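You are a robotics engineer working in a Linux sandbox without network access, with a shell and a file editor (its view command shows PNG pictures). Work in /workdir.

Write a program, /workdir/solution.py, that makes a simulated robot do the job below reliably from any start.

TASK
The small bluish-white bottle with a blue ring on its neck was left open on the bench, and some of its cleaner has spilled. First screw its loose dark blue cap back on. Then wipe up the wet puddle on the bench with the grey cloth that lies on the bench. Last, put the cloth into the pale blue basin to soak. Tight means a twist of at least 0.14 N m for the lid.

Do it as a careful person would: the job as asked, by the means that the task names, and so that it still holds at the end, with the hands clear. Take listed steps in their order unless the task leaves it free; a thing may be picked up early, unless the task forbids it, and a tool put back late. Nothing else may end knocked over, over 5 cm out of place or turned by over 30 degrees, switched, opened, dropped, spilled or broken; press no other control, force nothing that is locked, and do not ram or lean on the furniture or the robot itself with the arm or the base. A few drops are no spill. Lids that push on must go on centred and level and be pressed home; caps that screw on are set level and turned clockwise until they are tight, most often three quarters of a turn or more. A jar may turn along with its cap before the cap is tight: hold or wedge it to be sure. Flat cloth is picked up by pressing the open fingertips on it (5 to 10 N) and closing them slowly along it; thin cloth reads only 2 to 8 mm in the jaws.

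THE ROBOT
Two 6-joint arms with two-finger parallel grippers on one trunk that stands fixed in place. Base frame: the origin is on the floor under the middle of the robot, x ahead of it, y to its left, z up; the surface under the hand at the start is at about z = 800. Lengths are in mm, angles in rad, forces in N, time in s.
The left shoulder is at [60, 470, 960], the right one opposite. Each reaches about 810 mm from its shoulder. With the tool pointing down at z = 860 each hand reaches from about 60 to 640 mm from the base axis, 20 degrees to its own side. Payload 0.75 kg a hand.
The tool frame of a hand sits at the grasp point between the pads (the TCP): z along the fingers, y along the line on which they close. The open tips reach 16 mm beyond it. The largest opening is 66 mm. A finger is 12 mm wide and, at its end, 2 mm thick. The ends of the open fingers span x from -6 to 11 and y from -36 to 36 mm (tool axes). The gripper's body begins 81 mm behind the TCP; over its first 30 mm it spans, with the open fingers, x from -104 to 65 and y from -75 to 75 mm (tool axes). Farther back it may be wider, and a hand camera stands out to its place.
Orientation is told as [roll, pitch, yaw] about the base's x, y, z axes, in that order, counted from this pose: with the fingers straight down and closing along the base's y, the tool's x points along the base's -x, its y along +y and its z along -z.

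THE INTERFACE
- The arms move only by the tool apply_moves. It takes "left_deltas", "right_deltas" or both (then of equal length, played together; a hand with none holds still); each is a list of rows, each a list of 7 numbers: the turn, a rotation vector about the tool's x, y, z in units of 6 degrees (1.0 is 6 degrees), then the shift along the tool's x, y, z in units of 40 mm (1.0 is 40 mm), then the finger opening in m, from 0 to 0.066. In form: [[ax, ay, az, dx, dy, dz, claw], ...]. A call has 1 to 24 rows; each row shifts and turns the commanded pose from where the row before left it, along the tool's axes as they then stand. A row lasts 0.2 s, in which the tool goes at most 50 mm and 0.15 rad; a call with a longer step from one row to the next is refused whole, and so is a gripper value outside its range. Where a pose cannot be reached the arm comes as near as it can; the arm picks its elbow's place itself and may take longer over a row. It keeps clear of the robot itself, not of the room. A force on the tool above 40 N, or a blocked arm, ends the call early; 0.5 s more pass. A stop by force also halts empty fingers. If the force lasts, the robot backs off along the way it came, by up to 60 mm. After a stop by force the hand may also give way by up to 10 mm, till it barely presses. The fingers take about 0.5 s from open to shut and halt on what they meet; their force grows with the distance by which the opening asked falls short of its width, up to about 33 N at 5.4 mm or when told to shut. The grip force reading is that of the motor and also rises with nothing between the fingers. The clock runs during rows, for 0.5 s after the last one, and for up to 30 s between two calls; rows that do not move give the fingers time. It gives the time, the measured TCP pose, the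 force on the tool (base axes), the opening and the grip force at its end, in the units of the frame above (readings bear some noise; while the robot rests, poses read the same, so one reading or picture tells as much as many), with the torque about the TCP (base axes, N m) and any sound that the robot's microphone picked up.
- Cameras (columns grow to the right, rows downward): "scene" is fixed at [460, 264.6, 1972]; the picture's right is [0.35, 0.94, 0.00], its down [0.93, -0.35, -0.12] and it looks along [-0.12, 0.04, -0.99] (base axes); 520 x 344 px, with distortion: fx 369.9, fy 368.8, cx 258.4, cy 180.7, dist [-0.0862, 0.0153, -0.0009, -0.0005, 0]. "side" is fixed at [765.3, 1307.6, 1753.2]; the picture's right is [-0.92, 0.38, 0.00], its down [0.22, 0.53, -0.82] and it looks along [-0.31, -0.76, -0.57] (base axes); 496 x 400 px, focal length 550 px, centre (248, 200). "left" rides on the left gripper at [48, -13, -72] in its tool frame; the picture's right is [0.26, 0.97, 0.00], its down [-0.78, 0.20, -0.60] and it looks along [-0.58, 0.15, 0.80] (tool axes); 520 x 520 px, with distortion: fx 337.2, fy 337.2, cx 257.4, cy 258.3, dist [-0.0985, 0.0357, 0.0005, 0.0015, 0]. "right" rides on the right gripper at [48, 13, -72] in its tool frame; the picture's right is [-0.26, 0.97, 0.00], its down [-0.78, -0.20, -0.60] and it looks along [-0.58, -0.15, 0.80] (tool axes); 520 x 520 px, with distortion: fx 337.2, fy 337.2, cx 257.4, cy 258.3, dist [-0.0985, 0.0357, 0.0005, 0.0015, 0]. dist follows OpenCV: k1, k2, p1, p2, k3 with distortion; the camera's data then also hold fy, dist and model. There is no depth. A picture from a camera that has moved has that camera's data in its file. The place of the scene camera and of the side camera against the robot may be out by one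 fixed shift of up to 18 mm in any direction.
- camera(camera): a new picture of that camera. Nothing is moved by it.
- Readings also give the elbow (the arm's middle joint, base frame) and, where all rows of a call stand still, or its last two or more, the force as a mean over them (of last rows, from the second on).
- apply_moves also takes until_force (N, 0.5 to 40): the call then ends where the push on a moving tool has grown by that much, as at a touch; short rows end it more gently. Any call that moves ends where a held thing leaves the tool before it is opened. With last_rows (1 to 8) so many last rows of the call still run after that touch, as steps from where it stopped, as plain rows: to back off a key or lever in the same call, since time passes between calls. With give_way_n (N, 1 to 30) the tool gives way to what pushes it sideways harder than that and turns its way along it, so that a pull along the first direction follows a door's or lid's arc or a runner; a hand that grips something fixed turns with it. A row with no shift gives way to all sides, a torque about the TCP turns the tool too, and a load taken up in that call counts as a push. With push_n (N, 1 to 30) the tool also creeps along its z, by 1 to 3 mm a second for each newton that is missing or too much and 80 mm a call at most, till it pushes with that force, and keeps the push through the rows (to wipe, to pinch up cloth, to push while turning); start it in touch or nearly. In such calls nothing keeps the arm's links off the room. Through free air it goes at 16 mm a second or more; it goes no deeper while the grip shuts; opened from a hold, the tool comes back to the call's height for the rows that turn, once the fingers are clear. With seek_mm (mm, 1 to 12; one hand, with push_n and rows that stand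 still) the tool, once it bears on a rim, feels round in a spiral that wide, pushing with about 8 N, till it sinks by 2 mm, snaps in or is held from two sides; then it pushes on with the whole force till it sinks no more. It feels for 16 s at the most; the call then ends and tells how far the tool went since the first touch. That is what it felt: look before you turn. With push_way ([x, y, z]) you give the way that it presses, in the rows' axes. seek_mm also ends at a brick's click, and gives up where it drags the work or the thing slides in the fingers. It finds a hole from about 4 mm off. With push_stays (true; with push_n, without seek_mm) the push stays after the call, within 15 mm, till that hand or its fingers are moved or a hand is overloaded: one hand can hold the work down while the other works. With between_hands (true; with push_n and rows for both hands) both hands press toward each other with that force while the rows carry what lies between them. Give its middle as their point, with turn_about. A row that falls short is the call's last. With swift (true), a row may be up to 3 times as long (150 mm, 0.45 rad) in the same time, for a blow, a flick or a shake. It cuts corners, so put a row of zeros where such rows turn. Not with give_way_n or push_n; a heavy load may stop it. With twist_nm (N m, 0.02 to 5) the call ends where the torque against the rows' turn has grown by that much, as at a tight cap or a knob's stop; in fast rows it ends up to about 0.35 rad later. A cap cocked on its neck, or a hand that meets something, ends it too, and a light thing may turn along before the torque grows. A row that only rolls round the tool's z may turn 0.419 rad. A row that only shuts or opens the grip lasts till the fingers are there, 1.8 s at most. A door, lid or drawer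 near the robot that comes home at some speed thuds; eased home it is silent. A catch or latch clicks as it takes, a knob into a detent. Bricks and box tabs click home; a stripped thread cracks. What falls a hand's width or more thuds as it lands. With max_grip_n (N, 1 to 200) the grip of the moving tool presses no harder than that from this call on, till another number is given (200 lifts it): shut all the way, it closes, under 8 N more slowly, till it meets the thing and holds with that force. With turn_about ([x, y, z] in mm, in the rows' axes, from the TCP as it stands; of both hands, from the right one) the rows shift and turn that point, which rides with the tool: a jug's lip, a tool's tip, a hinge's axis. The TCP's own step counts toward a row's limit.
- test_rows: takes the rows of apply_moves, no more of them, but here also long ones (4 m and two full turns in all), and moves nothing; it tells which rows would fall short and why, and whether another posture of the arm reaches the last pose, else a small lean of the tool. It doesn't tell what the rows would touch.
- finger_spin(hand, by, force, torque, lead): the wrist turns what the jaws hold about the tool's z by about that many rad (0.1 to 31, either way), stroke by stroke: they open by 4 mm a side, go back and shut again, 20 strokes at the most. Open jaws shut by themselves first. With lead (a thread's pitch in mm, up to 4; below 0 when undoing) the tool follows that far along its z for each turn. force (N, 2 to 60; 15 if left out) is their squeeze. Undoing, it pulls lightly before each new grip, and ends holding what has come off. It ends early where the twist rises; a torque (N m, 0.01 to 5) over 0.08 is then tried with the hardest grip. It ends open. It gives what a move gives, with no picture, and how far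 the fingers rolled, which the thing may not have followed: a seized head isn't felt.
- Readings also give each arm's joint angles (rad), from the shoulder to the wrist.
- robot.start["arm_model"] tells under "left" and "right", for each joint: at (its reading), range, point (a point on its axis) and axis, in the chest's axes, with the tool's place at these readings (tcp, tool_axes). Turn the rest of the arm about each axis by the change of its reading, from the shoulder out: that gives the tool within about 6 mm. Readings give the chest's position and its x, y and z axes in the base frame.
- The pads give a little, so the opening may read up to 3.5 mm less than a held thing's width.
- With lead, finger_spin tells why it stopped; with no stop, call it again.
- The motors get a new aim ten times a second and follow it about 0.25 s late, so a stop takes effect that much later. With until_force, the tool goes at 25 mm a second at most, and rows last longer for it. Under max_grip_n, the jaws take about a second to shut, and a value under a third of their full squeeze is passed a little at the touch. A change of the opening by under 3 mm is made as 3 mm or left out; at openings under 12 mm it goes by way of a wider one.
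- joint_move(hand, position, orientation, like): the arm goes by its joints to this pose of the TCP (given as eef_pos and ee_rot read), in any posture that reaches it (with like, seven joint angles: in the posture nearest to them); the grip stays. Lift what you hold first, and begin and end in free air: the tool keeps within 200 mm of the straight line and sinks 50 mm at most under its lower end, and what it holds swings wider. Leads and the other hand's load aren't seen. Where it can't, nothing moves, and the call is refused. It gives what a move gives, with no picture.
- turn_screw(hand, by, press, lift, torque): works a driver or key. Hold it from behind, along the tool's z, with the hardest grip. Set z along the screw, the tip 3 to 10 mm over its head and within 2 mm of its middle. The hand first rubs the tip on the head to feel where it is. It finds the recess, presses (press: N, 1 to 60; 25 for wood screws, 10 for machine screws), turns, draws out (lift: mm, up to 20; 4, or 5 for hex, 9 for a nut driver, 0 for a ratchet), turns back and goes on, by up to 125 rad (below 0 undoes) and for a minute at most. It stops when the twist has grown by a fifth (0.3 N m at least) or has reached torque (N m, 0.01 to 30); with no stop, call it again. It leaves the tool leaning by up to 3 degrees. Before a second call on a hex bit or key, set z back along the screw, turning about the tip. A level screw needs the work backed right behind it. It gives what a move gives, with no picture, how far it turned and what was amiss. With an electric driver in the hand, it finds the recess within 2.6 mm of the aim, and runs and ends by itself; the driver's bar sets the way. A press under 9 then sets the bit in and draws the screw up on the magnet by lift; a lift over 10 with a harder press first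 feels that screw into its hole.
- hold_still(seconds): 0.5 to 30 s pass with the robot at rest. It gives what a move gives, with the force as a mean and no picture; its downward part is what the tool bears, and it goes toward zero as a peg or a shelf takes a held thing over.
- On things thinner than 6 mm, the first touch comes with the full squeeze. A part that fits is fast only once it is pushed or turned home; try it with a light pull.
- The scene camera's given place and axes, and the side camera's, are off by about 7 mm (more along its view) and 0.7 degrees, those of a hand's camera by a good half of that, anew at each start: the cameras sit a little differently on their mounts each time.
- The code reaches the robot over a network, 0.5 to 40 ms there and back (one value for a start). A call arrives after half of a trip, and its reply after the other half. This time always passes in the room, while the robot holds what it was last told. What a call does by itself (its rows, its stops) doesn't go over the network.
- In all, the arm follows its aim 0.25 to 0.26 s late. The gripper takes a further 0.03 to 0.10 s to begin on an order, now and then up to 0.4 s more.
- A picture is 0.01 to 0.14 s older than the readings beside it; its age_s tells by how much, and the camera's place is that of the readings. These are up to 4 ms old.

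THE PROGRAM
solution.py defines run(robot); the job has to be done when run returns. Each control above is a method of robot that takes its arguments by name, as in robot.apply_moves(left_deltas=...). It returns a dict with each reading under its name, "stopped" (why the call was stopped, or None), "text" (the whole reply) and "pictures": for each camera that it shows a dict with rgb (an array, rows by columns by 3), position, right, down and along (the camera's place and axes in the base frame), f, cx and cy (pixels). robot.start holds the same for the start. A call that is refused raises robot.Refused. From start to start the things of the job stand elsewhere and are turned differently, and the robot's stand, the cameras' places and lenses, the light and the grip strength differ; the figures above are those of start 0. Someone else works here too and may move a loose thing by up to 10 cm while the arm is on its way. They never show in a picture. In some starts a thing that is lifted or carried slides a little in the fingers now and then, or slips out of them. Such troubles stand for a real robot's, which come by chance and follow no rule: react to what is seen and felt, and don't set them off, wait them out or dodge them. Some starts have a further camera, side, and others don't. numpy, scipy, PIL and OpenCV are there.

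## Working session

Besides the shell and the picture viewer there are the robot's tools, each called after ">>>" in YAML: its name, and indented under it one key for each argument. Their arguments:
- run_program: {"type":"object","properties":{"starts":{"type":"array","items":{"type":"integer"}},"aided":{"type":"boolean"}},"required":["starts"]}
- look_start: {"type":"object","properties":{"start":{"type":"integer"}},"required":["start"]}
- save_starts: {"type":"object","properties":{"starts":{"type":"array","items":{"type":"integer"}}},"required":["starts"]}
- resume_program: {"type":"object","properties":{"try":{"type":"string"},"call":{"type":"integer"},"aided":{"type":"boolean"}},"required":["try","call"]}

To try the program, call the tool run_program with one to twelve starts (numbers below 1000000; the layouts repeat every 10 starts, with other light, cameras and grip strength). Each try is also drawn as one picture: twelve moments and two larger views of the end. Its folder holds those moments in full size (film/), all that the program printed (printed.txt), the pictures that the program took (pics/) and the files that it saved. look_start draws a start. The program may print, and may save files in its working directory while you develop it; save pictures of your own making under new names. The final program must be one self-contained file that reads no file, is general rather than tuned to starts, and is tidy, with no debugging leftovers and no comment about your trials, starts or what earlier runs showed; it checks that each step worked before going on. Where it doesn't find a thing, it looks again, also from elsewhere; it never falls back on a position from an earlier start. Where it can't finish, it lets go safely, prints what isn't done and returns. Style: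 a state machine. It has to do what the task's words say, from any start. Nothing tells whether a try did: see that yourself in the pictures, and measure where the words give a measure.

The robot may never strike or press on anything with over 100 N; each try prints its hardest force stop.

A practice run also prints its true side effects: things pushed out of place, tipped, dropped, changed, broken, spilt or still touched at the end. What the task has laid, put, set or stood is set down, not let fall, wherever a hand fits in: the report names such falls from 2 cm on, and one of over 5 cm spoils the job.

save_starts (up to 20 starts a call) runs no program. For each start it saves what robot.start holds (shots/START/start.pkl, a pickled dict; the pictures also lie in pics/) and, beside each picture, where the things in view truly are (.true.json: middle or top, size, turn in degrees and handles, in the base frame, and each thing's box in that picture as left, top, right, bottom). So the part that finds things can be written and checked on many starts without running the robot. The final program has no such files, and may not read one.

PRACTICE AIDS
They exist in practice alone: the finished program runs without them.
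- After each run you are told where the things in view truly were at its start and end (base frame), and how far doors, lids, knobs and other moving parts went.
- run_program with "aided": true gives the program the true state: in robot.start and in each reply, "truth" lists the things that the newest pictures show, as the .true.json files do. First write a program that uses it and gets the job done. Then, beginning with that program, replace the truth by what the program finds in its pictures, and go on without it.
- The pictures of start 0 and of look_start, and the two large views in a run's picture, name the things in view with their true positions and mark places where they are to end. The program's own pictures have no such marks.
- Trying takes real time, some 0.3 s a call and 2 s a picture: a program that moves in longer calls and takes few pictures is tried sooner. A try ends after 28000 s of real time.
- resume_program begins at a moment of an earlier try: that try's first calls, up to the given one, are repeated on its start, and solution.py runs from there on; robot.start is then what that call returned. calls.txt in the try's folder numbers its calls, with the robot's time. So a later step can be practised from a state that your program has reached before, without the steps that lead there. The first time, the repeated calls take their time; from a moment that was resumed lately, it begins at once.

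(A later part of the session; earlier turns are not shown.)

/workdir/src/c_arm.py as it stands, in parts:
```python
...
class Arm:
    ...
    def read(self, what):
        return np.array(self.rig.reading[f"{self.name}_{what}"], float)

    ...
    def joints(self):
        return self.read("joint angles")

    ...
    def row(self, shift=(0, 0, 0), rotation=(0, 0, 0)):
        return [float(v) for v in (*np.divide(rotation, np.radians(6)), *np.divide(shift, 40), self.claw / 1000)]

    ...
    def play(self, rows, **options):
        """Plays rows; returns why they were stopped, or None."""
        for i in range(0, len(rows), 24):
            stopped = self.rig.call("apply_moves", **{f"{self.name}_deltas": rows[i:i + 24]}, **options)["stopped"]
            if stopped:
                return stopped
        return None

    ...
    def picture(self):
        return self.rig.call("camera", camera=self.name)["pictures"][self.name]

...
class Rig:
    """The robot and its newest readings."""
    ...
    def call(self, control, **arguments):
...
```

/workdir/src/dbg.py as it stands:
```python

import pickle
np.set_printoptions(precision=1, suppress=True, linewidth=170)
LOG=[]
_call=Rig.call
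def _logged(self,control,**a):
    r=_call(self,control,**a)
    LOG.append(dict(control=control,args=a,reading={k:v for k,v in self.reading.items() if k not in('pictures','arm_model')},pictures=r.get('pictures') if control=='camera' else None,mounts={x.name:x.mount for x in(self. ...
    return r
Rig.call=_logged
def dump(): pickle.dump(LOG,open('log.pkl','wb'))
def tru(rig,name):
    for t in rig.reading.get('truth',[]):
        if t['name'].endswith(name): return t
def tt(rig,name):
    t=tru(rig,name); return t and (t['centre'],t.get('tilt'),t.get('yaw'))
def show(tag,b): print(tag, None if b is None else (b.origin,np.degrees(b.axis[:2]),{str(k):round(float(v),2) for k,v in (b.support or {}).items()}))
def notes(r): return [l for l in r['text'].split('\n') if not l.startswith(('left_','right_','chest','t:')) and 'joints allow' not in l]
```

```bash
cd /workdir && ls . src my runs && cat mk.sh && cat src/a_geom.py src/c_arm.py
```

```text
.:
__pycache__
mk.sh
my
pics
runs
shots
solution.py
src
start0

my:
a.png
a1.py
a2.py
a3.py
a4.py
a5.py
a6.py
a7.py
cam.py
e1.py
e2.py
e3.py
e4.py
e5.py
e6.py
lib0.py
m.py
off.py
sheet.py
sheet_scene_0.png
sheet_scene_10.png
t.py
t2.py
v0.py

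runs:
002_start0
003_start0
004_start0
004_start5
005_start0
006_start0
007_start0
007_start16
008_start0
009_start0

src:
a_geom.py
b_view.py
c_arm.py
dbg.py
cd /workdir; cat src/[a-z]_*.py src/dbg.py $1 > solution.py; python3 -m py_compile solution.py
"""Cap the bottle, wipe up the puddle with the cloth, and put the cloth in the basin.

The right hand steadies the bottle; the left hand works the cap and the cloth.
The fixed cameras give rough places. Every grip is aimed with the hand's own
camera, which sees things relative to the fingers, so errors in the arm's
readings cancel. Lengths are in mm, angles in rad.
"""
import cv2
import numpy as np
from scipy import ndimage
from scipy.spatial.transform import Rotation

UP = np.array([0.0, 0.0, 1.0])
FINGERS_DOWN = np.diag([-1.0, 1.0, -1.0])
OPEN = 66.0

# Shapes as (radius, height) profiles: the cap's from its middle, the bottle's from its blue ring.
CAP_RADIUS, CAP_HEIGHT = 14.0, 28.0
CAP = ((0, -13.9), (13.9, -13.9), (13.9, 13), (13.1, 13.9), (0, 13.9))
FOOT, MOUTH, BODY_RADIUS, MOUTH_RADIUS, RING_RADIUS = -153.1, 28.7, 30.0, 9.7, 12.5
BODY = ((0, FOOT), (27.8, FOOT), (30, -147.7), (30, -34.7), (28.6, -27.9), (14.5, -5))
NECK = ((11, 5), (11, MOUTH), (0, MOUTH))
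BASIN_RADIUS, BASIN_HEIGHT = 185.0, 131.0


class Trouble(Exception):
    """A step did not work out."""


# ---------------------------------------------------------------- geometry

def unit(v):
    v = np.asarray(v, float)
    return v / max(np.linalg.norm(v), 1e-9)


def length(v):
    return float(np.linalg.norm(v))


def turn(vector):
    return cv2.Rodrigues(np.asarray(vector, float))[0]


def turn_vector(matrix):
    return Rotation.from_matrix(matrix).as_rotvec()


def angle_between(a, b):
    return float(np.arccos(np.clip(unit(a) @ unit(b), -1, 1)))


def swing(a, b):
    """The least rotation that takes direction a to direction b."""
    return turn(unit(np.cross(a, b)) * angle_between(a, b))


def orthonormal(matrix):
    u, _, v = np.linalg.svd(np.asarray(matrix, float))
    return u @ v


def heading(angle):
    return np.array([np.cos(angle), np.sin(angle), 0.0])


def bearing(v):
    return float(np.arctan2(v[1], v[0]))


def level(v):
    return np.array([v[0], v[1], 0.0])


def at_height(point, z):
    return np.array([point[0], point[1], z], float)


def tool_axes(along, camera_side):
    """Tool axes with the fingers pointing `along` and the hand camera towards `camera_side`."""
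    z = unit(along)
    y = unit(np.cross(z, camera_side))
    return np.column_stack([np.cross(y, z), y, z])


# ---------------------------------------------------------------- arms

class Arm:
    """One arm: its kinematics, its moves and its camera."""

    def __init__(self, rig, name):
        self.rig, self.name = rig, name
        start = rig.robot.start
        model = start["arm_model"][name]
        chest = np.array(start["chest position"], float)
        self.zero, self.limits = np.array(model["at"]), np.array(model["range"])
        self.pivots, self.joint_axes = np.array(model["point"]) + chest, np.array(model["axis"])
        self.zero_tcp, self.zero_axes = np.array(model["tcp"]) + chest, orthonormal(model["tool_axes"]).T
        self.shoulder = self.pivots[1]
        self.claw = OPEN
        self.mount = None

    def read(self, what):
        return np.array(self.rig.reading[f"{self.name}_{what}"], float)

    @property
    def tcp(self):
        return self.read("eef_pos")

    @property
    def axes(self):
        return Rotation.from_euler("xyz", self.read("ee_rot")).as_matrix() @ FINGERS_DOWN

    @property
    def joints(self):
        return self.read("joint angles")

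    @property
    def opening(self):
        return float(self.read("opening"))

    def outward(self, point):
        """The level direction from the shoulder to a point."""
        return unit(level(point - self.shoulder))

    def span(self, point):
        return length(level(point - self.shoulder))

    def forward(self, joints):
        """The TCP, the tool's axes, the joints' places and the joints' axes at these angles."""
        rotation, shift, pivots, axes = np.eye(3), np.zeros(3), [], []
        for pivot, axis, angle in zip(self.pivots, self.joint_axes, joints - self.zero):
            pivots.append(rotation @ pivot + shift)
            axes.append(rotation @ axis)
            rotation = rotation @ turn(axis * angle)
            shift = pivots[-1] - rotation @ pivot
        return rotation @ self.zero_tcp + shift, rotation @ self.zero_axes, np.array(pivots), np.array(axes)

    def solve(self, tcp, axes, joints):
        """The joint angles for a pose, beginning from `joints`, and how far they miss it."""
        joints = np.array(joints, float)
        for _ in range(40):
            now, now_axes, pivots, joint_axes = self.forward(joints)
            error = np.r_[tcp - now, 200 * cv2.Rodrigues(axes @ now_axes.T)[0].ravel()]
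            if length(error) < 0.2:
                break
            jacobian = np.hstack([np.cross(joint_axes, now - pivots), 200 * joint_axes]).T
            step = jacobian.T @ np.linalg.solve(jacobian @ jacobian.T + 25 * np.eye(6), error)
            joints = np.clip(joints + step * min(1, 0.4 / np.abs(step).max()),
                             self.limits[:, 0] + 0.03, self.limits[:, 1] - 0.03)
        return joints, length(error)

    def path(self, tcp, axes, pace):
        """Poses on a straight way to the goal; the wrist rolls whichever way its range allows."""
        start, start_axes = self.tcp, self.axes
        lean = turn_vector(swing(start_axes[:, 2], axes[:, 2]))
        roll = turn_vector(start_axes.T @ turn(-lean) @ axes)[2]
        options = []
        for roll in (roll, roll - 2 * np.pi * np.sign(roll)):
            count = int(max(length(tcp - start) / pace, np.hypot(length(lean), roll) / min(0.14, pace / 150))) + 1
            poses = [(start + (tcp - start) * t, turn(lean * t) @ start_axes @ turn(UP * roll * t))
                     for t in np.linspace(0, 1, count + 1)]
            joints = self.joints
            for pose in poses[1:]:
                joints, miss = self.solve(*pose, joints)
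            options.append((miss, poses))
            if miss < 30:
                break
        return min(options, key=lambda option: option[0])[1]

    def row(self, shift=(0, 0, 0), rotation=(0, 0, 0)):
        return [float(v) for v in (*np.divide(rotation, np.radians(6)), *np.divide(shift, 40), self.claw / 1000)]

    def rows(self, poses):
        return [self.row(a_axes.T @ (b - a), turn_vector(a_axes.T @ b_axes))
                for (a, a_axes), (b, b_axes) in zip(poses, poses[1:])]

    def play(self, rows, **options):
        """Plays rows; returns why they were stopped, or None."""
        for i in range(0, len(rows), 24):
            stopped = self.rig.call("apply_moves", **{f"{self.name}_deltas": rows[i:i + 24]}, **options)["stopped"]
            if stopped:
                return stopped
        return None

    def step(self, tcp, axes=None, pace=30, **options):
        """One straight move, counted from the measured pose."""
        axes = self.axes if axes is None else axes
        return self.play(self.rows(self.path(np.asarray(tcp, float), axes, pace)), **options)

    def move(self, tcp, axes=None, pace=30, near=8.0, near_z=None, tries=4):
        """Goes to a pose through free air, and makes up for what the joints' friction holds back."""
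        axes = self.axes if axes is None else axes
        for _ in range(tries):
            stopped = self.step(tcp, axes, pace)
            if stopped:
                raise Trouble(f"the {self.name} arm was stopped: {stopped}")
            error = tcp - self.tcp
            if length(level(error)) < near and abs(error[2]) < (near_z or near):
                return
        if length(error) > 25:
            raise Trouble(f"the {self.name} hand does not reach its goal")

    def change_posture(self, tcp, axes, like):
        joints, _ = self.solve(tcp, axes, like)
        self.rig.call("joint_move", hand=self.name, position=tcp.tolist(), like=joints.tolist(),
                      orientation=Rotation.from_matrix(axes @ FINGERS_DOWN).as_euler("xyz").tolist())

    def grip(self, opening, force=200, rows=3):
        self.claw = opening
        self.play([self.row()] * rows, max_grip_n=force)

    def picture(self):
        return self.rig.call("camera", camera=self.name)["pictures"][self.name]

    def calibrate(self):
        """Finds how the camera sits on the hand from a picture of the open fingers."""
        view = View(self.picture())
        view.eye, view.axes = self.axes.T @ (view.eye - self.tcp), view.axes @ self.axes
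        if fit_mount(view, min(self.opening, OPEN)):
            self.mount = view.eye, view.axes
        return self.mount is not None

    def look(self):
        """A new picture, placed by the arm's readings and the calibrated mount."""
        view = View(self.picture())
        view.eye, view.axes = self.tcp + self.axes @ self.mount[0], self.mount[1] @ self.axes.T
        return view


class Rig:
    """The robot and its newest readings."""

    def __init__(self, robot):
        self.robot, self.reading = robot, dict(robot.start)
        self.left, self.right = Arm(self, "left"), Arm(self, "right")

    def call(self, control, **arguments):
        try:
            reply = getattr(self.robot, control)(**arguments)
        except self.robot.Refused as refusal:
            raise Trouble(f"{control} was refused: {refusal}") from refusal
        self.reading.update(reply)
        return reply
```

```bash
cd /workdir && cat src/b_view.py src/dbg.py
```

```text
# ---------------------------------------------------------------- pictures

class View:
    """A picture together with the pose and the lens of its camera."""

    def __init__(self, picture):
        self.axes = orthonormal([picture["right"], picture["down"], picture["along"]])
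        self.eye = np.array(picture["position"], float)
        self.lens = np.array([[picture["f"], 0, picture["cx"]],
                              [0, picture.get("fy", picture["f"]), picture["cy"]], [0, 0, 1]], float)
        self.dist = np.array(picture.get("dist", np.zeros(5)), float)
        self.rgb = np.asarray(picture["rgb"], np.float32)
        smooth = cv2.GaussianBlur(self.rgb, (0, 0), 0.8)
        smooth *= 170 / np.percentile(smooth[..., 1], 80)
        r, g, b = smooth.transpose(2, 0, 1)
        self.grey = (r + g + b) / 3
        self.blue = (b - np.maximum(r, g)) / (b + 25)
        self.band = cv2.GaussianBlur(np.clip(self.blue - 0.17, 0, 0.3), (0, 0), 1.5)
        self.black = ((smooth.max(2) < 58) & (self.blue < 0.2)).astype(np.float32)
        self.covered = np.zeros_like(self.grey)
        self.channels = [self.grey, 2.5 * (b - r), 2.5 * (b - g)]
        self.size = np.array(self.grey.shape[::-1])

    def pixels(self, points):
        local = (np.atleast_2d(points) - self.eye) @ self.axes.T
        x, y = (local[:, :2] / np.maximum(local[:, 2:], 1)).T
        k1, k2, p1, p2, k3 = self.dist
        rr = np.minimum(x * x + y * y, 1.6)
        gain = 1 + rr * (k1 + rr * (k2 + rr * k3))
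        bent = np.column_stack([x * gain + 2 * p1 * x * y + p2 * (rr + 2 * x * x),
                                y * gain + 2 * p2 * x * y + p1 * (rr + 2 * y * y)])
        return bent * np.diag(self.lens)[:2] + self.lens[:2, 2]

    def rays(self, pixels):
        flat = cv2.undistortPoints(np.array(pixels, float).reshape(-1, 1, 2), self.lens, self.dist)
        rays = np.column_stack([flat.reshape(-1, 2), np.ones(len(flat))]) @ self.axes
        return rays / np.linalg.norm(rays, axis=1, keepdims=True)

    def cover(self, points):
        """Leaves out the part of the picture that lies behind a convex thing."""
        hull = cv2.convexHull(self.pixels(points).round().astype(np.int32))
        cv2.fillConvexPoly(self.covered, hull, 1)
        cv2.polylines(self.covered, [hull], True, 1, 9)
        self.blue[self.covered > 0] = 0

    def inside(self, pixels, margin=3):
        return ((pixels >= margin) & (pixels < self.size - 1 - margin)).all(-1)


def sample(image, pixels):
    return ndimage.map_coordinates(image, [pixels[..., 1], pixels[..., 0]], order=1, mode="nearest")


def find_edges(view, pixels, kind, reach):
    """Searches across a projected curve; gives the points found, their normals and their weights."""
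    tangent = np.gradient(pixels, axis=0)
    tangent /= np.linalg.norm(tangent, axis=1, keepdims=True) + 1e-9
    normal = tangent[:, ::-1] * [1, -1]
    steps = np.arange(-reach - 1.5, reach + 1.51, 0.5)
    across = pixels[:, None] + steps[:, None] * normal[:, None]

    def profile(image):
        return sum(sample(image, across + k * tangent[:, None]) for k in (-1.5, 0, 1.5)) / 3

    def slope(image):
        values = profile(image)
        return values[:, 2:] - values[:, :-2]

    if kind == "ring":
        strength = 250 * profile(view.band)[:, 1:-1]
    elif kind == "finger":
        strength = np.abs(slope(view.grey))
    else:
        strength = np.sqrt(sum(slope(channel) ** 2 for channel in view.channels))
    steps = steps[1:-1]
    peaks = strength[:, 1:-1] >= np.maximum(strength[:, :-2], strength[:, 2:])
    best = 1 + np.argmax(peaks * np.sqrt(strength[:, 1:-1]) * np.exp(-0.5 * (steps[1:-1] / reach) ** 2), 1)
    a, b, c = (strength[np.arange(len(best)), best + k] for k in (-1, 0, 1))
    offset = steps[best] + 0.25 * np.clip((a - c) / np.minimum(a - 2 * b + c, -1e-9), -1, 1)
    found = pixels + offset[:, None] * normal
    visible = view.inside(pixels) & (sample(view.covered, pixels) + sample(view.covered, found) == 0)
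    if kind == "body":
        for side in (-3, 3):
            visible &= sample(view.black, found + side * normal) < 0.5
    weight = visible * (b >= np.maximum(a, c)) * np.clip(b / 7, 0, 1)
    return found, normal, weight, visible


def fit_outline(view, curves, project, guess, spread, reaches):
    """Adjusts the numbers in `guess` until a model's curves lie on the picture's edges.

    `curves(x)` gives the model's (points, kind) pairs, `project(x, points)` their pixels, and `spread`
    says how far each number may be off. Returns the numbers and, for each kind of curve, the share of
    its visible points that lie on an edge.
    """
    guess, spread = np.asarray(guess, float), np.asarray(spread, float)
    x = guess.copy()
    for reach in reaches:
        model = [(points, kind) for points, kind in curves(x) if len(points) > 1]
        points = np.vstack([points for points, _ in model])
        found, normal, weight, visible = map(np.concatenate, zip(
            *(find_edges(view, project(x, curve), kind, reach) for curve, kind in model)))
        for _ in range(3):
            now = project(x, points)
            miss = ((found - now) * normal).sum(1)
            gain = np.column_stack([((project(x + 1e-3 * step, points) - now) * normal).sum(1) * 1e3
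                                    for step in np.diag(spread)])
            trust = weight / (1 + (3 * miss / reach) ** 2)
            x += spread * np.linalg.solve(gain.T @ (gain * trust[:, None]) + 2 * np.eye(len(x)),
                                          gain.T @ (trust * miss) - 2 * (x - guess) / spread)
    kinds = np.concatenate([[kind] * len(curve) for curve, kind in model])
    miss = ((found - project(x, points)) * normal).sum(1)
    good = np.minimum(2 * weight, 1) * np.exp(-(miss / 1.5) ** 2)
    groups = {kind: kinds == kind for _, kind in model} | {"all": np.ones(len(kinds), bool)}
    return x, {kind: good[group].sum() / max(visible[group].sum(), 0.4 * group.sum()) for kind, group in groups.items()}


class Round:
    """Where a round thing is: its origin and its axis, and how well its outline fitted."""

    def __init__(self, origin, axis, support=None):
        self.origin, self.axis, self.support = np.asarray(origin, float), unit(axis), support

    def at(self, height):
        return self.origin + height * self.axis

    def rims(self, radius, *heights):
        """Points on circles round the axis."""
        frame = tool_axes(self.axis, np.eye(3)[np.argmin(np.abs(self.axis))])
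        circle = radius * np.array([heading(angle) for angle in np.linspace(0, 2 * np.pi, 24)]) @ frame.T
        return np.vstack([self.at(height) + circle for height in heights])

    def frame(self, eye):
        """Axes with z along the thing and x towards the eye."""
        return tool_axes(self.axis, eye - self.origin)


def revolve(eye, radius, height, angle):
    """Points of a round thing in its own frame, with angles counted from the side that faces the eye."""
    radius, height, angle = np.broadcast_arrays(radius, height, angle + bearing(eye))
    return np.column_stack([radius * np.cos(angle), radius * np.sin(angle), height])


def silhouette(eye, profile, spacing, widest=np.pi):
    """The two halves of the outline of a convex profile of (radius, height) pairs, given bottom first."""
    knots = []
    for (r0, z0), (r1, z1) in zip(profile, profile[1:]):
        cos = (r0 + (r1 - r0) * (eye[2] - z0) / max(z1 - z0, 1e-6)) / max(length(eye[:2]), 1e-3)
        angle = np.arccos(np.clip(cos, -1, 1))
        knots += [(r0, z0, angle), (r1, z1, angle)]
    knots = np.array(knots)
    step = np.diff(knots, axis=0)
    run = np.r_[0, np.cumsum(np.hypot(np.hypot(step[:, 0], step[:, 1]), knots[1:, 0] * step[:, 2]))]
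    radius, height, angle = (np.interp(np.arange(0, run[-1], spacing), run, column) for column in knots.T)
    keep = (angle > 1e-3) & (angle < widest - 1e-3)
    return [revolve(eye, radius[keep], height[keep], side * angle[keep]) for side in (1, -1)]


def fit_round(view, guess, curves, shift, tip, reaches):
    """Fits a round thing's place and lean; `curves(eye)` gives its model in its own frame."""
    frame = guess.frame(view.eye)

    def pose(x):
        return guess.origin + x[:3], frame @ turn([x[3], x[4], 0])

    def project(x, points):
        origin, axes = pose(x)
        return view.pixels(origin + points @ axes.T)

    def model(x):
        origin, axes = pose(x)
        return curves((view.eye - origin) @ axes)

    x, support = fit_outline(view, model, project, np.zeros(5), [shift] * 3 + [tip] * 2, reaches)
    origin, axes = pose(x)
    return Round(origin, axes[:, 2], support)


def blue_blobs(view, threshold, least):
    """The pixels of each patch of strong blue."""
    labels, count = ndimage.label(view.blue > threshold, np.ones((3, 3)))
    blobs = [np.argwhere(labels[box] == i + 1)[:, ::-1] + [box[1].start, box[0].start]
             for i, box in enumerate(ndimage.find_objects(labels))]
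    return [blob for blob in blobs if len(blob) >= least]


def bottle_curves(eye):
    shown = 1.5 if eye[2] > 0 else 1.1
    curves = [(revolve(eye, RING_RADIUS, 0, np.linspace(-shown, shown, 30)), "ring")]
    curves += [(half, "body") for half in silhouette(eye, BODY, 3.0, 2.3) + silhouette(eye, NECK, 2.0)]
    if eye[2] > MOUTH + 0.3 * length(eye[:2]):
        curves += [(revolve(eye, MOUTH_RADIUS, MOUTH, np.linspace(-3.1, 3.1, 40)), "mouth")]
    return curves


def best_fit(view, guess, curves, ranges, tip):
    """The best of several fits that begin at other ranges and leans than the guess."""
    frame = guess.frame(view.eye)
    leans = [0 * UP] + [sign * 0.05 * frame[:, i] for i in (0, 1) for sign in (1, -1)]
    fits = [fit_round(view, Round(view.eye + scale * (guess.origin - view.eye), guess.axis + lean),
                      curves, 10.0, tip, (6, 4, 3, 2, 2)) for scale in ranges for lean in leans]
    return max(fits, key=lambda fit: fit.support["all"])


def find_bottle(view, expected, within):
    """The bottle whose ring shows in a hand picture near the expected one, or None."""
    found = []
    for blob in blue_blobs(view, 0.22, 40):
        rays = view.rays(blob[:: max(1, len(blob) // 150)])
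        middle = unit(rays.mean(0))
        width = np.ptp(rays @ unit(np.cross(middle, expected.axis)))
        guess = Round(view.eye + middle * (2 * RING_RADIUS + 2) / max(width, 1e-3), expected.axis)
        guess.origin -= 0.6 * RING_RADIUS * guess.frame(view.eye)[:, 0]
        if length(guess.origin - expected.origin) < within + 40 and abs(guess.origin[2] - expected.origin[2]) < 50:
            bottle = best_fit(view, guess, bottle_curves, (0.87, 0.94, 1.0, 1.05), 0.08)
            if (bottle.support["ring"] > 0.5 and bottle.support["body"] > 0.55
                    and length(bottle.origin - expected.origin) < within):
                found.append(bottle)
    return max(found, key=lambda bottle: bottle.support["all"], default=None)


def cap_curves(eye):
    return [(half, "body") for half in silhouette(eye, CAP, 1.2)]


def find_cap(view, expected, within):
    """The cap that shows in a hand picture nearest to the expected one, or None."""
    found = []
    for blob in blue_blobs(view, 0.18, 250):
        middle = unit(view.rays(blob[:: len(blob) // 150]).mean(0))
        lean = angle_between(middle, expected.axis)
        face = np.pi * CAP_RADIUS ** 2 * abs(np.cos(lean)) + 2 * CAP_RADIUS * CAP_HEIGHT * np.sin(lean)
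        solid_angle = len(blob) * (middle @ view.axes[2]) ** 3 / view.lens[0, 0] ** 2
        guess = Round(view.eye + middle * (np.sqrt(face / solid_angle) + 4), expected.axis)
        if length(guess.origin - expected.origin) < within + 30 and np.median(sample(view.blue, blob)) > 0.3:
            cap = best_fit(view, guess, cap_curves, (0.95, 1.02), 0.08)
            if cap.support["all"] > 0.6 and length(cap.origin - expected.origin) < within:
                found.append(cap)
    return min(found, key=lambda cap: length(cap.origin - expected.origin), default=None)


# The edges of a fingertip that stand out in the hand camera: tool axes, y from the pad's face.
FINGER_EDGES = (((-0.7, -0.1, 14.1), (-8.9, 2.0, -9.9), 25),
                ((7.1, -0.1, 15.6), (1.6, -0.2, 15.5), 8),
                ((9.7, 2.7, 13.4), (16.5, 12.8, -16.3), 20))


def fit_mount(view, opening):
    """Corrects a view that is given in tool axes by the look of the fingers; tells if that worked."""
    eye, axes = view.eye, view.axes
    edges = [((np.linspace(a, b, count) + [0, opening / 2, 0]) * [1, side, 1], "finger")
             for side in (-1, 1) for a, b, count in FINGER_EDGES]

    def project(x, points):
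        return view.pixels(eye + (points - eye - x[:3]) @ turn(x[3:]).T)

    contrast = np.hypot(*np.gradient(cv2.GaussianBlur(view.grey, (0, 0), 2.5)))
    shifts = np.mgrid[-10:11, -10:11, -5:6:5].reshape(3, -1).T @ axes
    points = (np.vstack([edge for edge, _ in edges]) - shifts[:, None]).reshape(-1, 3)
    scores = sample(np.sqrt(contrast), view.pixels(points)).reshape(len(shifts), -1).sum(1)
    x, support = fit_outline(view, lambda x: edges, project, np.r_[shifts[np.argmax(scores)], 0, 0, 0],
                             [5, 5, 5, 0.008, 0.008, 0.008], (8, 5, 3, 2, 2))
    view.eye, view.axes = eye + x[:3], axes @ turn(x[3:])
    return support["finger"] > 0.75



import pickle
np.set_printoptions(precision=1, suppress=True, linewidth=170)
LOG=[]
_call=Rig.call
def _logged(self,control,**a):
    r=_call(self,control,**a)
    LOG.append(dict(control=control,args=a,reading={k:v for k,v in self.reading.items() if k not in('pictures','arm_model')},pictures=r.get('pictures') if control=='camera' else None,mounts={x.name:x.mount for x in(self.left,self.right)}))
    return r
Rig.call=_logged
def dump(): pickle.dump(LOG,open('log.pkl','wb'))
def tru(rig,name):
    for t in rig.reading.get('truth',[]):
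        if t['name'].endswith(name): return t
def tt(rig,name):
    t=tru(rig,name); return t and (t['centre'],t.get('tilt'),t.get('yaw'))
def show(tag,b): print(tag, None if b is None else (b.origin,np.degrees(b.axis[:2]),{str(k):round(float(v),2) for k,v in (b.support or {}).items()}))
def notes(r): return [l for l in r['text'].split('\n') if not l.startswith(('left_','right_','chest','t:')) and 'joints allow' not in l]
```

```bash
cd /workdir && cat my/e4.py my/e6.py my/off.py my/m.py
```

```text
def run(robot):
    try: main(robot)
    finally: dump()
def main(robot):
    rig=Rig(robot); L,R=rig.left,rig.right
    B=at_height(tru(rig,'bottle')['centre'],800-FOOT); C=np.array(tru(rig,'lid')['centre'])
    out=R.outward(B)
    R.move(at_height(B-out*220,1080),tool_axes(-UP,-out)); print(R.calibrate(),R.mount[0])
    pitch=0.17; ax=tool_axes(out*np.cos(pitch)-UP*np.sin(pitch),-UP)
    G=B-UP*65
    R.change_posture(G-ax[:,2]*130+UP*50,ax,[bearing(out),-0.3,0,2.6,0,-1,0])
    b=Round(B,UP)
    for back in(120,60):
        R.move(b.at(-65)-ax[:,2]*back,ax,near=3,near_z=12); b=find_bottle(R.look(),b,60); show('R bottle',b)
        z=unit(out-b.axis*(out@b.axis)); ax=tool_axes(z*np.cos(pitch)-b.axis*np.sin(pitch),-b.axis)
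    R.move(b.at(-65)-ax[:,2]*30,ax,near=1.5,near_z=12)
    R.move(b.at(-65)+ax[:,2]*0,ax,near=1.5,near_z=12,pace=12); print(R.tcp,tt(rig,'bottle'))
    R.grip(0,15,6); print(R.tcp,R.opening,R.read('grasp_force'),tt(rig,'bottle'))
    side=heading(np.radians(150)); ax=tool_axes(-UP,side)
    L.move(at_height(C,1060),ax); print(L.calibrate(),L.mount[0])
    c=Round(C,UP)
    for up in(110,45):
        L.move(c.at(up),ax,near=3,near_z=8); v=L.look(); c=find_cap(v,c,50); show('cap',c); ax=tool_axes(-c.axis,side)
    L.move(c.at(25),ax,near=1.2,near_z=6,pace=10)
    L.move(c.at(9),ax,near=1.2,near_z=2,pace=10); print(L.tcp); v=L.look(); show('cap',find_cap(v,c,20))
    L.grip(0,20,6)
    def held(v):
        c=best_fit(v,Round(L.tcp+L.axes[:,2]*9,-L.axes[:,2]),cap_curves,(0.97,1.03),0.1); print('held',round(c.support['all'],2),L.opening,L.axes.T@(c.origin-L.tcp),L.axes.T@c.axis*57,L.tcp,tt(rig,'lid'),tt(rig,'bottle'))
        v.cover(c.rims(14,-14,14)); return c
    held(L.look())
    L.move(at_height(L.tcp,1050)); held(L.look())
    b=Round(B,c.axis); side=heading(1.1); ax=tool_axes(-b.axis,side)
    for up,off in((60,15),(35,10),(20,0),(6,0)):
        L.move(b.at(MOUTH+23+up)-side*off,ax,near=1.2 if off==0 else 4,near_z=3,pace=30 if up>40 else 10); v=L.look(); c=held(v)
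        b2=best_fit(v,b,bottle_curves,(1,),0.03) if up<40 else find_bottle(v,b,50); show('  bottle',b2); print('   off',c.at(-14)-b2.at(MOUTH))
        b=b2; ax=tool_axes(-b.axis,side)
    R.look()
    print(L.step(L.tcp-b.axis*40,ax,pace=4,until_force=6),L.tcp,notes(rig.reading)); held(L.look()); R.look()
def run(robot):
    try: main(robot)
    finally: dump()
def main(robot):
    rig=Rig(robot); L,R=rig.left,rig.right; L.claw=0; R.claw=0
    def st(tag): print(tag,rig.reading['t'],L.tcp,round(L.joints[6],2),L.opening,L.read('ft_force'),L.read('ft_torque').tolist(),tt(rig,'lid'),tt(rig,'bottle'),rig.reading['stopped'],notes(rig.reading))
    L.picture(); st('start')
    L.play([L.row()]*8,push_n=6); st('push')
    for i in range(3):
        L.play([L.row(rotation=(0,0,0.15))]*8,push_n=4,twist_nm=0.25); st('turn')
    R.picture()
import glob,pickle,sys
for f in sorted(glob.glob('/workdir/src/[a-z]_*.py')): exec(compile(open(f).read(),f,'exec'))
np.set_printoptions(precision=1, suppress=True, linewidth=170)
def load(run): return pickle.load(open(glob.glob(f'/workdir/runs/{run}*/log.pkl')[0],'rb'))
def pose(e,h): return np.array(e['reading'][h+'_eef_pos']),Rotation.from_euler('xyz',e['reading'][h+'_ee_rot']).as_matrix()@FINGERS_DOWN
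def views(L,cam):
    out=[]
    for i,e in enumerate(L):
        if e['pictures'] and cam in e['pictures']:
            v=View(e['pictures'][cam]); v.e=e; v.i=i+1
            if cam in('left','right'):
                v.tcp,v.tool=pose(e,cam); m=e['mounts'][cam]
                if m is not None: v.eye,v.axes=v.tcp+v.tool@m[0],m[1]@v.tool.T
            out.append(v)
    return out
LAST=[]
_fo=fit_outline
def fit_outline(view,curves,project,*a):
    x,s=_fo(view,curves,project,*a); view.last=[(project(x,p),k) for p,k in curves(x) if len(p)>1]; return x,s
def draw(v,k=1,crop=None,sz=None):
    im=cv2.resize(v.rgb[...,::-1].astype(np.uint8),None,fx=k,fy=k,interpolation=cv2.INTER_CUBIC); cs=getattr(v,'last',[])
    for px,kind in cs:
        for q in px: cv2.circle(im,tuple(np.round(q*k+(k-1)/2).astype(int).tolist()),1,(0,0,255),-1)
    if crop:
        q=np.vstack([p for p,_ in cs]).mean(0)*k if cs else np.array(im.shape[1::-1])/2
        q=np.clip(q-crop/2,0,np.array(im.shape[1::-1])-crop).astype(int); im=im[q[1]:q[1]+crop,q[0]:q[0]+crop].copy()
    cv2.putText(im,str(getattr(v,'i','')),(3,14),0,0.5,(0,0,255),1)
    return im
def sheet(ims,cols,out='/workdir/my/a.png',sz=None):
    if sz: ims=[cv2.resize(i,None,fx=sz/max(i.shape),fy=sz/max(i.shape),interpolation=cv2.INTER_AREA) for i in ims]
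    H=max(i.shape[0] for i in ims); W=max(i.shape[1] for i in ims); ims=[cv2.copyMakeBorder(i,0,H-i.shape[0],0,W-i.shape[1],0) for i in ims]
    while len(ims)%cols: ims.append(np.zeros_like(ims[0]))
    cv2.imwrite(out,np.vstack([np.hstack(ims[i:i+cols]) for i in range(0,len(ims),cols)]))
def show(tag,b): print(tag, None if b is None else (b.origin,np.degrees(b.axis[:2]),{str(k):round(float(v),2) for k,v in (b.support or {}).items()}))
import sys,cv2,numpy as np,os
# usage: m.py out cols size files...
out,cols,sz=sys.argv[1],int(sys.argv[2]),int(sys.argv[3]); ims=[]
for f in sys.argv[4:]:
    crop=None
    if ':' in f: f,c=f.split(':'); crop=list(map(int,c.split(',')))
    im=cv2.imread(f)
    if crop: im=im[crop[1]:crop[3],crop[0]:crop[2]]
    k=sz/max(im.shape[:2]); im=cv2.resize(im,None,fx=k,fy=k,interpolation=cv2.INTER_CUBIC if k>1 else cv2.INTER_AREA)
    c=np.zeros((sz,sz,3),np.uint8); c[:im.shape[0],:im.shape[1]]=im[:sz,:sz]
    cv2.putText(c,os.path.basename(f)[:-4],(3,14),0,0.45,(0,0,255),1); ims.append(c)
while len(ims)%cols: ims.append(np.zeros((sz,sz,3),np.uint8))
cv2.imwrite(out,np.vstack([np.hstack(ims[i:i+cols]) for i in range(0,len(ims),cols)]))
```

View /workdir/start0/pics/000_scene.png

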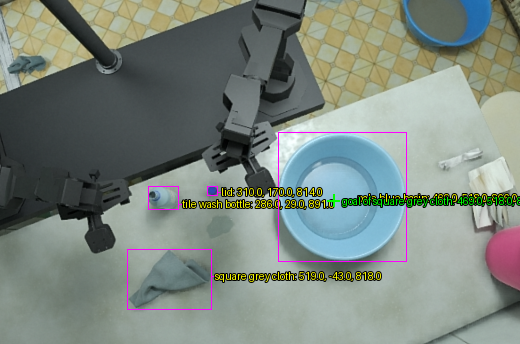

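```bash
cd /workdir && cat runs/009_start0/printed.txt; ls runs/009_start0 runs/009_start0/*/; tail -12 runs/009_start0/calls.txt | cut -c1-220; cat shots/0/pics/000_scene.true.json
```

```text
start 43.3 [295.1  38.9 980.9] -0.96 26.4 [  9.  -19.6  10. ] [0.52, 0.29, 0.0] ([290.0, 30.0, 976.0], 1, -179.0) ([289.0, 30.0, 892.0], 0, -147.0) None ['taken']
push 45.5 [295.1  38.9 980.7] -0.96 26.4 [  8.  -17.3  12.7] [0.5, 0.32, -0.03] ([290.0, 30.0, 976.0], 0, -179.0) ([289.0, 30.0, 892.0], 0, -147.0) None []
turn 47.6 [295.4  38.  980.1] -2.15 26.4 [ 0.6 -5.7  4.4] [-0.04, 0.11, 0.08] ([288.0, 32.0, 975.0], 1, 112.0) ([289.0, 30.0, 892.0], 1, -147.0) None []
turn 49.5 [294.3  36.1 979.6] -3.05 26.4 [  7.5 -16.7  10.6] [0.05, 0.41, 0.11] ([288.0, 32.0, 974.0], 1, 60.0) ([289.0, 31.0, 892.0], 1, -147.0) None ['left hand out of reach, approached as far as the arm can: row 7 (row 7: joint 6 at its end (1 is at the shoulder); short by 0.0 mm and 0.14 rad)']
turn 50.3 [294.3  36.2 979.5] -3.05 26.4 [  6.7 -16.4  11. ] [0.0, 0.45, 0.1] ([288.0, 32.0, 974.0], 1, 60.0) ([289.0, 31.0, 892.0], 1, -147.0) None ['left hand out of reach, approached as far as the arm can: row 1 (row 1: joint 6 at its end (1 is at the shoulder); short by 0.0 mm and 0.157 rad)']
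runs/009_start0:
calls.txt
film
film.png
log.pkl
pics
printed.txt
solution.py

runs/009_start0/film/:
00_0s.png
01_6s.png
02_12s.png
03_12s.png
04_17s.png
05_23s.png
06_30s.png
07_37s.png
08_43s.png
09_43s.png
10_50s.png
11_50s.png

runs/009_start0/pics/:
052_right.json
052_right.png
053_left.json
053_left.png
059_right.json
059_right.png
39 40.2 s apply_moves
40 40.2 s camera
41 40.5 s camera
42 43.1 s apply_moves
43 43.1 s camera
44 43.3 s camera
45 43.4 s camera
46 45.5 s apply_moves
47 47.6 s apply_moves
48 49.5 s apply_moves
49 50.3 s apply_moves
50 50.3 s camera
{"time_s": 0.0, "things": [{"name": "tile wash bottle", "centre": [286.0, 29.0, 891.0], "size": [60.0, 60.0, 183.0], "yaw": -147.0, "tilt": 0, "foot_top_z": [800.0, 983.0], "box": [148, 186, 178, 209]}, {"name": "square grey cloth", "centre": [519.0, -43.0, 818.0], "corners": [[565.0, -179.0, 806.0], [561.0, 70.0, 822.0], [488.0, 36.0, 806.0], [532.0, -192.0, 803.0]], "top_z": 846.0, "own_corners": [[547.0, 30.0, 803.0], [478.0, -51.0, 803.0], [532.0, -192.0, 803.0], [433.0, -22.0, 804.0]], "lies_open": 0.33, "box": [127, 249, 211, 309]}, {"name": "pale blue basin", "centre": [469.0, 518.0, 866.0], "size": [371.0, 371.0, 131.0], "yaw": -17.0, "tilt": 0, "foot_top_z": [800.0, 931.0], "box": [278, 132, 406, 261]}, {"name": "lid", "centre": [310.0, 170.0, 814.0], "size": [28.0, 28.0, 28.0], "yaw": -90.0, "tilt": 0, "foot_top_z": [800.0, 828.0], "box": [207, 186, 217, 195]}]}
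```

```bash
cd /workdir && cat > my/e7.py <<'EOF'
def run(robot):
    try: main(robot)
    finally: dump()
def main(robot):
    rig=Rig(robot); L,R=rig.left,rig.right; L.claw=0; R.claw=0
    def st(tag): print(tag,rig.reading['t'],L.tcp,round(L.joints[6],2),L.opening,L.read('ft_force'),L.read('ft_torque').tolist(),tt(rig,'lid'),tt(rig,'bottle'),rig.reading['stopped'],notes(rig.reading))
    L.picture(); st('start')
    L.play([L.row()]*8,push_n=6); st('push')
    for i in range(2):
        r=rig.call('finger_spin',hand='left',by=12,force=20,torque=0.25,lead=4); st('spin'); print(r['text']); print([k for k in r])
        L.picture(); R.picture(); st('after')
EOF
sh mk.sh my/e7.py
```

```text
(no output)
```

>>> resume_program:
  try: "runs/008_start0"
  call: 44
  aided: true

```text
start 0: the program ran to its end; ended at 126 s after 8 calls; force stops 0; side effects: tile wash is still touched; picture: runs/010_start0/film.png
truly, at the start (base frame, mm): tile wash bottle middle [286.0, 29.0, 891.0], turned -147.0 degrees; square grey cloth middle [519.0, -43.0, 818.0], its own corners [[547.0, 30.0, 803.0], [478.0, -51.0, 803.0], [532.0, -192.0, 803.0], [433.0, -22.0, 804.0]], 33% lying open; pale blue basin middle [469.0, 518.0, 866.0], turned -17.0 degrees; lid middle [310.0, 170.0, 814.0], turned -90.0 degrees
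truly, at the end (base frame, mm): tile wash bottle middle [288.0, 30.0, 892.0], turned -147.0 degrees; square grey cloth middle [519.0, -43.0, 818.0], its own corners [[547.0, 30.0, 803.0], [478.0, -51.0, 803.0], [532.0, -192.0, 803.0], [433.0, -22.0, 804.0]], 33% lying open; pale blue basin middle [469.0, 518.0, 866.0], turned -17.0 degrees; lid middle [289.0, 31.0, 973.0], turned -88.0 degrees
 1186.1]
chest position: [0.2, 0.1, 960.0]
chest axes: [[1.0, 0.0, 0.0], [0.0, 1.0, 0.0], [0.0, 0.0, 1.0]]
stopped: the force on the tool changed by as much as was asked; the commanded pose is now the measured one
fingers rolled: 4.433
strokes: 5
['stopped', 'text', 't', 'left_eef_pos', 'left_ee_rot', 'left_ft_force', 'left_ft_torque', 'left_opening', 'left_grasp_force', 'left_joint angles', 'left_elbow', 'right_eef_pos', 'right_ee_rot', 'right_ft_force', 'right_ft_torque', 'right_opening', 'right_grasp_force', 'right_joint angles', 'right_elbow', 'chest position', 'chest axes', 'fingers rolled', 'strokes', 'truth', 'pictures']
after 122.0 [ 291.8   39.5 1001.6] -3.06 65.7 [-5.4  9.7 -7.2] [-0.29, -0.22, 0.06] ([289.0, 32.0, 973.0], 1, -88.0) ([289.0, 30.0, 892.0], 1, -147.0) None ['taken']
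spin 126.2 [ 291.8   39.1 1004.3] -3.06 0.0 [-1.6  3.6 -2.2] [-0.01, -0.1, 0.01] ([289.0, 31.0, 973.0], 1, -88.0) ([288.0, 30.0, 892.0], 1, -147.0) the jaws are shut, and hold nothing ['fingers rolled: 0.0', 'strokes: 0', 'stopped: the jaws are shut, and hold nothing']
t: 126.2
left_eef_pos: [291.8, 39.1, 1004.3]
left_ee_rot: [-0.038, -0.025, 2.134]
left_ft_force: [-1.6, 3.6, -2.2]
left_mean force: [-2.41, 5.04, -3.48]
left_ft_torque: [-0.01, -0.1, 0.01]
left_opening: 0.0
left_grasp_force: 10.4
left_joint angles: [1.093, 0.494, 0.0, 1.051, -0.037, 1.623, -3.06]
left_elbow: [150.1, 296.9, 1196.0]
right_eef_pos: [296.0, 26.3, 895.2]
right_ee_rot: [0.143, -1.421, 1.014]
right_ft_force: [0.1, 0.2, 0.8]
right_mean force: [0.56, 0.87, 0.25]
right_ft_torque: [-0.18, 0.05, 0.0]
right_opening: 55.8
right_grasp_force: 15.5
right_joint angles: [1.108, 0.541, 0.0, 2.089, -0.063, -0.913, 0.052]
right_elbow: [151.9, -286.2, 1186.1]
chest position: [0.2, 0.1, 960.0]
chest axes: [[1.0, 0.0, 0.0], [0.0, 1.0, 0.0], [0.0, 0.0, 1.0]]
fingers rolled: 0.0
strokes: 0
stopped: the jaws are shut, and hold nothing
['stopped', 'text', 't', 'left_eef_pos', 'left_ee_rot', 'left_ft_force', 'left_mean force', 'left_ft_torque', 'left_opening', 'left_grasp_force', 'left_joint angles', 'left_elbow', 'right_eef_pos', 'right_ee_rot', 'right_ft_force', 'right_mean force', 'right_ft_torque', 'right_opening', 'right_grasp_force', 'right_joint angles', 'right_elbow', 'chest position', 'chest axes', 'fingers rolled', 'strokes', 'truth', 'pictures']
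after 126.2 [ 291.8   39.1 1004.3] -3.06 0.0 [-1.6  3.6 -2.2] [-0.01, -0.1, 0.01] ([289.0, 31.0, 973.0], 1, -88.0) ([288.0, 30.0, 892.0], 1, -147.0) None ['taken']
```

```bash
cd /workdir && head -40 runs/010_start0/printed.txt | cut -c1-600; ls runs/010_start0/pics
```

```text
start 43.3 [295.2  38.9 981.2] -0.96 26.4 [  9.1 -19.4   8.8] [0.56, 0.28, -0.02] ([290.0, 30.0, 976.0], 1, -179.0) ([289.0, 30.0, 892.0], 0, -147.0) None ['taken']
push 45.5 [295.2  38.9 981. ] -0.96 26.4 [  7.5 -17.2  11.8] [0.45, 0.31, -0.03] ([290.0, 30.0, 976.0], 0, -179.0) ([289.0, 30.0, 892.0], 0, -147.0) None []
spin 122.0 [ 291.8   39.5 1001.6] -3.06 65.7 [-5.4  9.7 -7.2] [-0.29, -0.22, 0.06] ([289.0, 32.0, 973.0], 1, -88.0) ([289.0, 30.0, 892.0], 1, -147.0) the force on the tool changed by as much as was asked; the commanded pose is now the measured one ['stopped: the force on the tool changed by as much as was asked; the commanded pose is now the measured one', 'fingers rolled: 4.433', 'strokes: 5']
t: 122.0
left_eef_pos: [291.8, 39.5, 1001.6]
left_ee_rot: [-0.035, -0.026, 2.14]
left_ft_force: [-5.4, 9.7, -7.2]
left_ft_torque: [-0.29, -0.22, 0.06]
left_opening: 65.7
left_grasp_force: 0.1
left_joint angles: [1.091, 0.494, 0.0, 1.059, -0.033, 1.618, -3.056]
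left_elbow: [150.1, 296.9, 1196.0]
right_eef_pos: [296.1, 26.4, 895.2]
right_ee_rot: [0.141, -1.42, 1.016]
right_ft_force: [0.3, 1.5, 0.4]
right_ft_torque: [-0.31, 0.08, 0.04]
right_opening: 55.8
right_grasp_force: 15.0
right_joint angles: [1.108, 0.541, 0.0, 2.089, -0.063, -0.911, 0.052]
right_elbow: [151.9, -286.2, 1186.1]
chest position: [0.2, 0.1, 960.0]
chest axes: [[1.0, 0.0, 0.0], [0.0, 1.0, 0.0], [0.0, 0.0, 1.0]]
stopped: the force on the tool changed by as much as was asked; the commanded pose is now the measured one
fingers rolled: 4.433
strokes: 5
['stopped', 'text', 't', 'left_eef_pos', 'left_ee_rot', 'left_ft_force', 'left_ft_torque', 'left_opening', 'left_grasp_force', 'left_joint angles', 'left_elbow', 'right_eef_pos', 'right_ee_rot', 'right_ft_force', 'right_ft_torque', 'right_opening', 'right_grasp_force', 'right_joint angles', 'right_elbow', 'chest position', 'chest axes', 'fingers rolled', 'strokes', 'truth', 'pictures']
after 122.0 [ 291.8   39.5 1001.6] -3.06 65.7 [-5.4  9.7 -7.2] [-0.29, -0.22, 0.06] ([289.0, 32.0, 973.0], 1, -88.0) ([289.0, 30.0, 892.0], 1, -147.0) None ['taken']
spin 126.2 [ 291.8   39.1 1004.3] -3.06 0.0 [-1.6  3.6 -2.2] [-0.01, -0.1, 0.01] ([289.0, 31.0, 973.0], 1, -88.0) ([288.0, 30.0, 892.0], 1, -147.0) the jaws are shut, and hold nothing ['fingers rolled: 0.0', 'strokes: 0', 'stopped: the jaws are shut, and hold nothing']
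t: 126.2
left_eef_pos: [291.8, 39.1, 1004.3]
left_ee_rot: [-0.038, -0.025, 2.134]
left_ft_force: [-1.6, 3.6, -2.2]
left_mean force: [-2.41, 5.04, -3.48]
left_ft_torque: [-0.01, -0.1, 0.01]
left_opening: 0.0
left_grasp_force: 10.4
left_joint angles: [1.093, 0.494, 0.0, 1.051, -0.037, 1.623, -3.06]
left_elbow: [150.1, 296.9, 1196.0]
right_eef_pos: [296.0, 26.3, 895.2]
right_ee_rot: [0.143, -1.421, 1.014]
053_right.json
053_right.png
054_left.json
054_left.png
058_left.json
058_left.png
059_right.json
059_right.png
061_left.json
061_left.png
062_right.json
062_right.png
```

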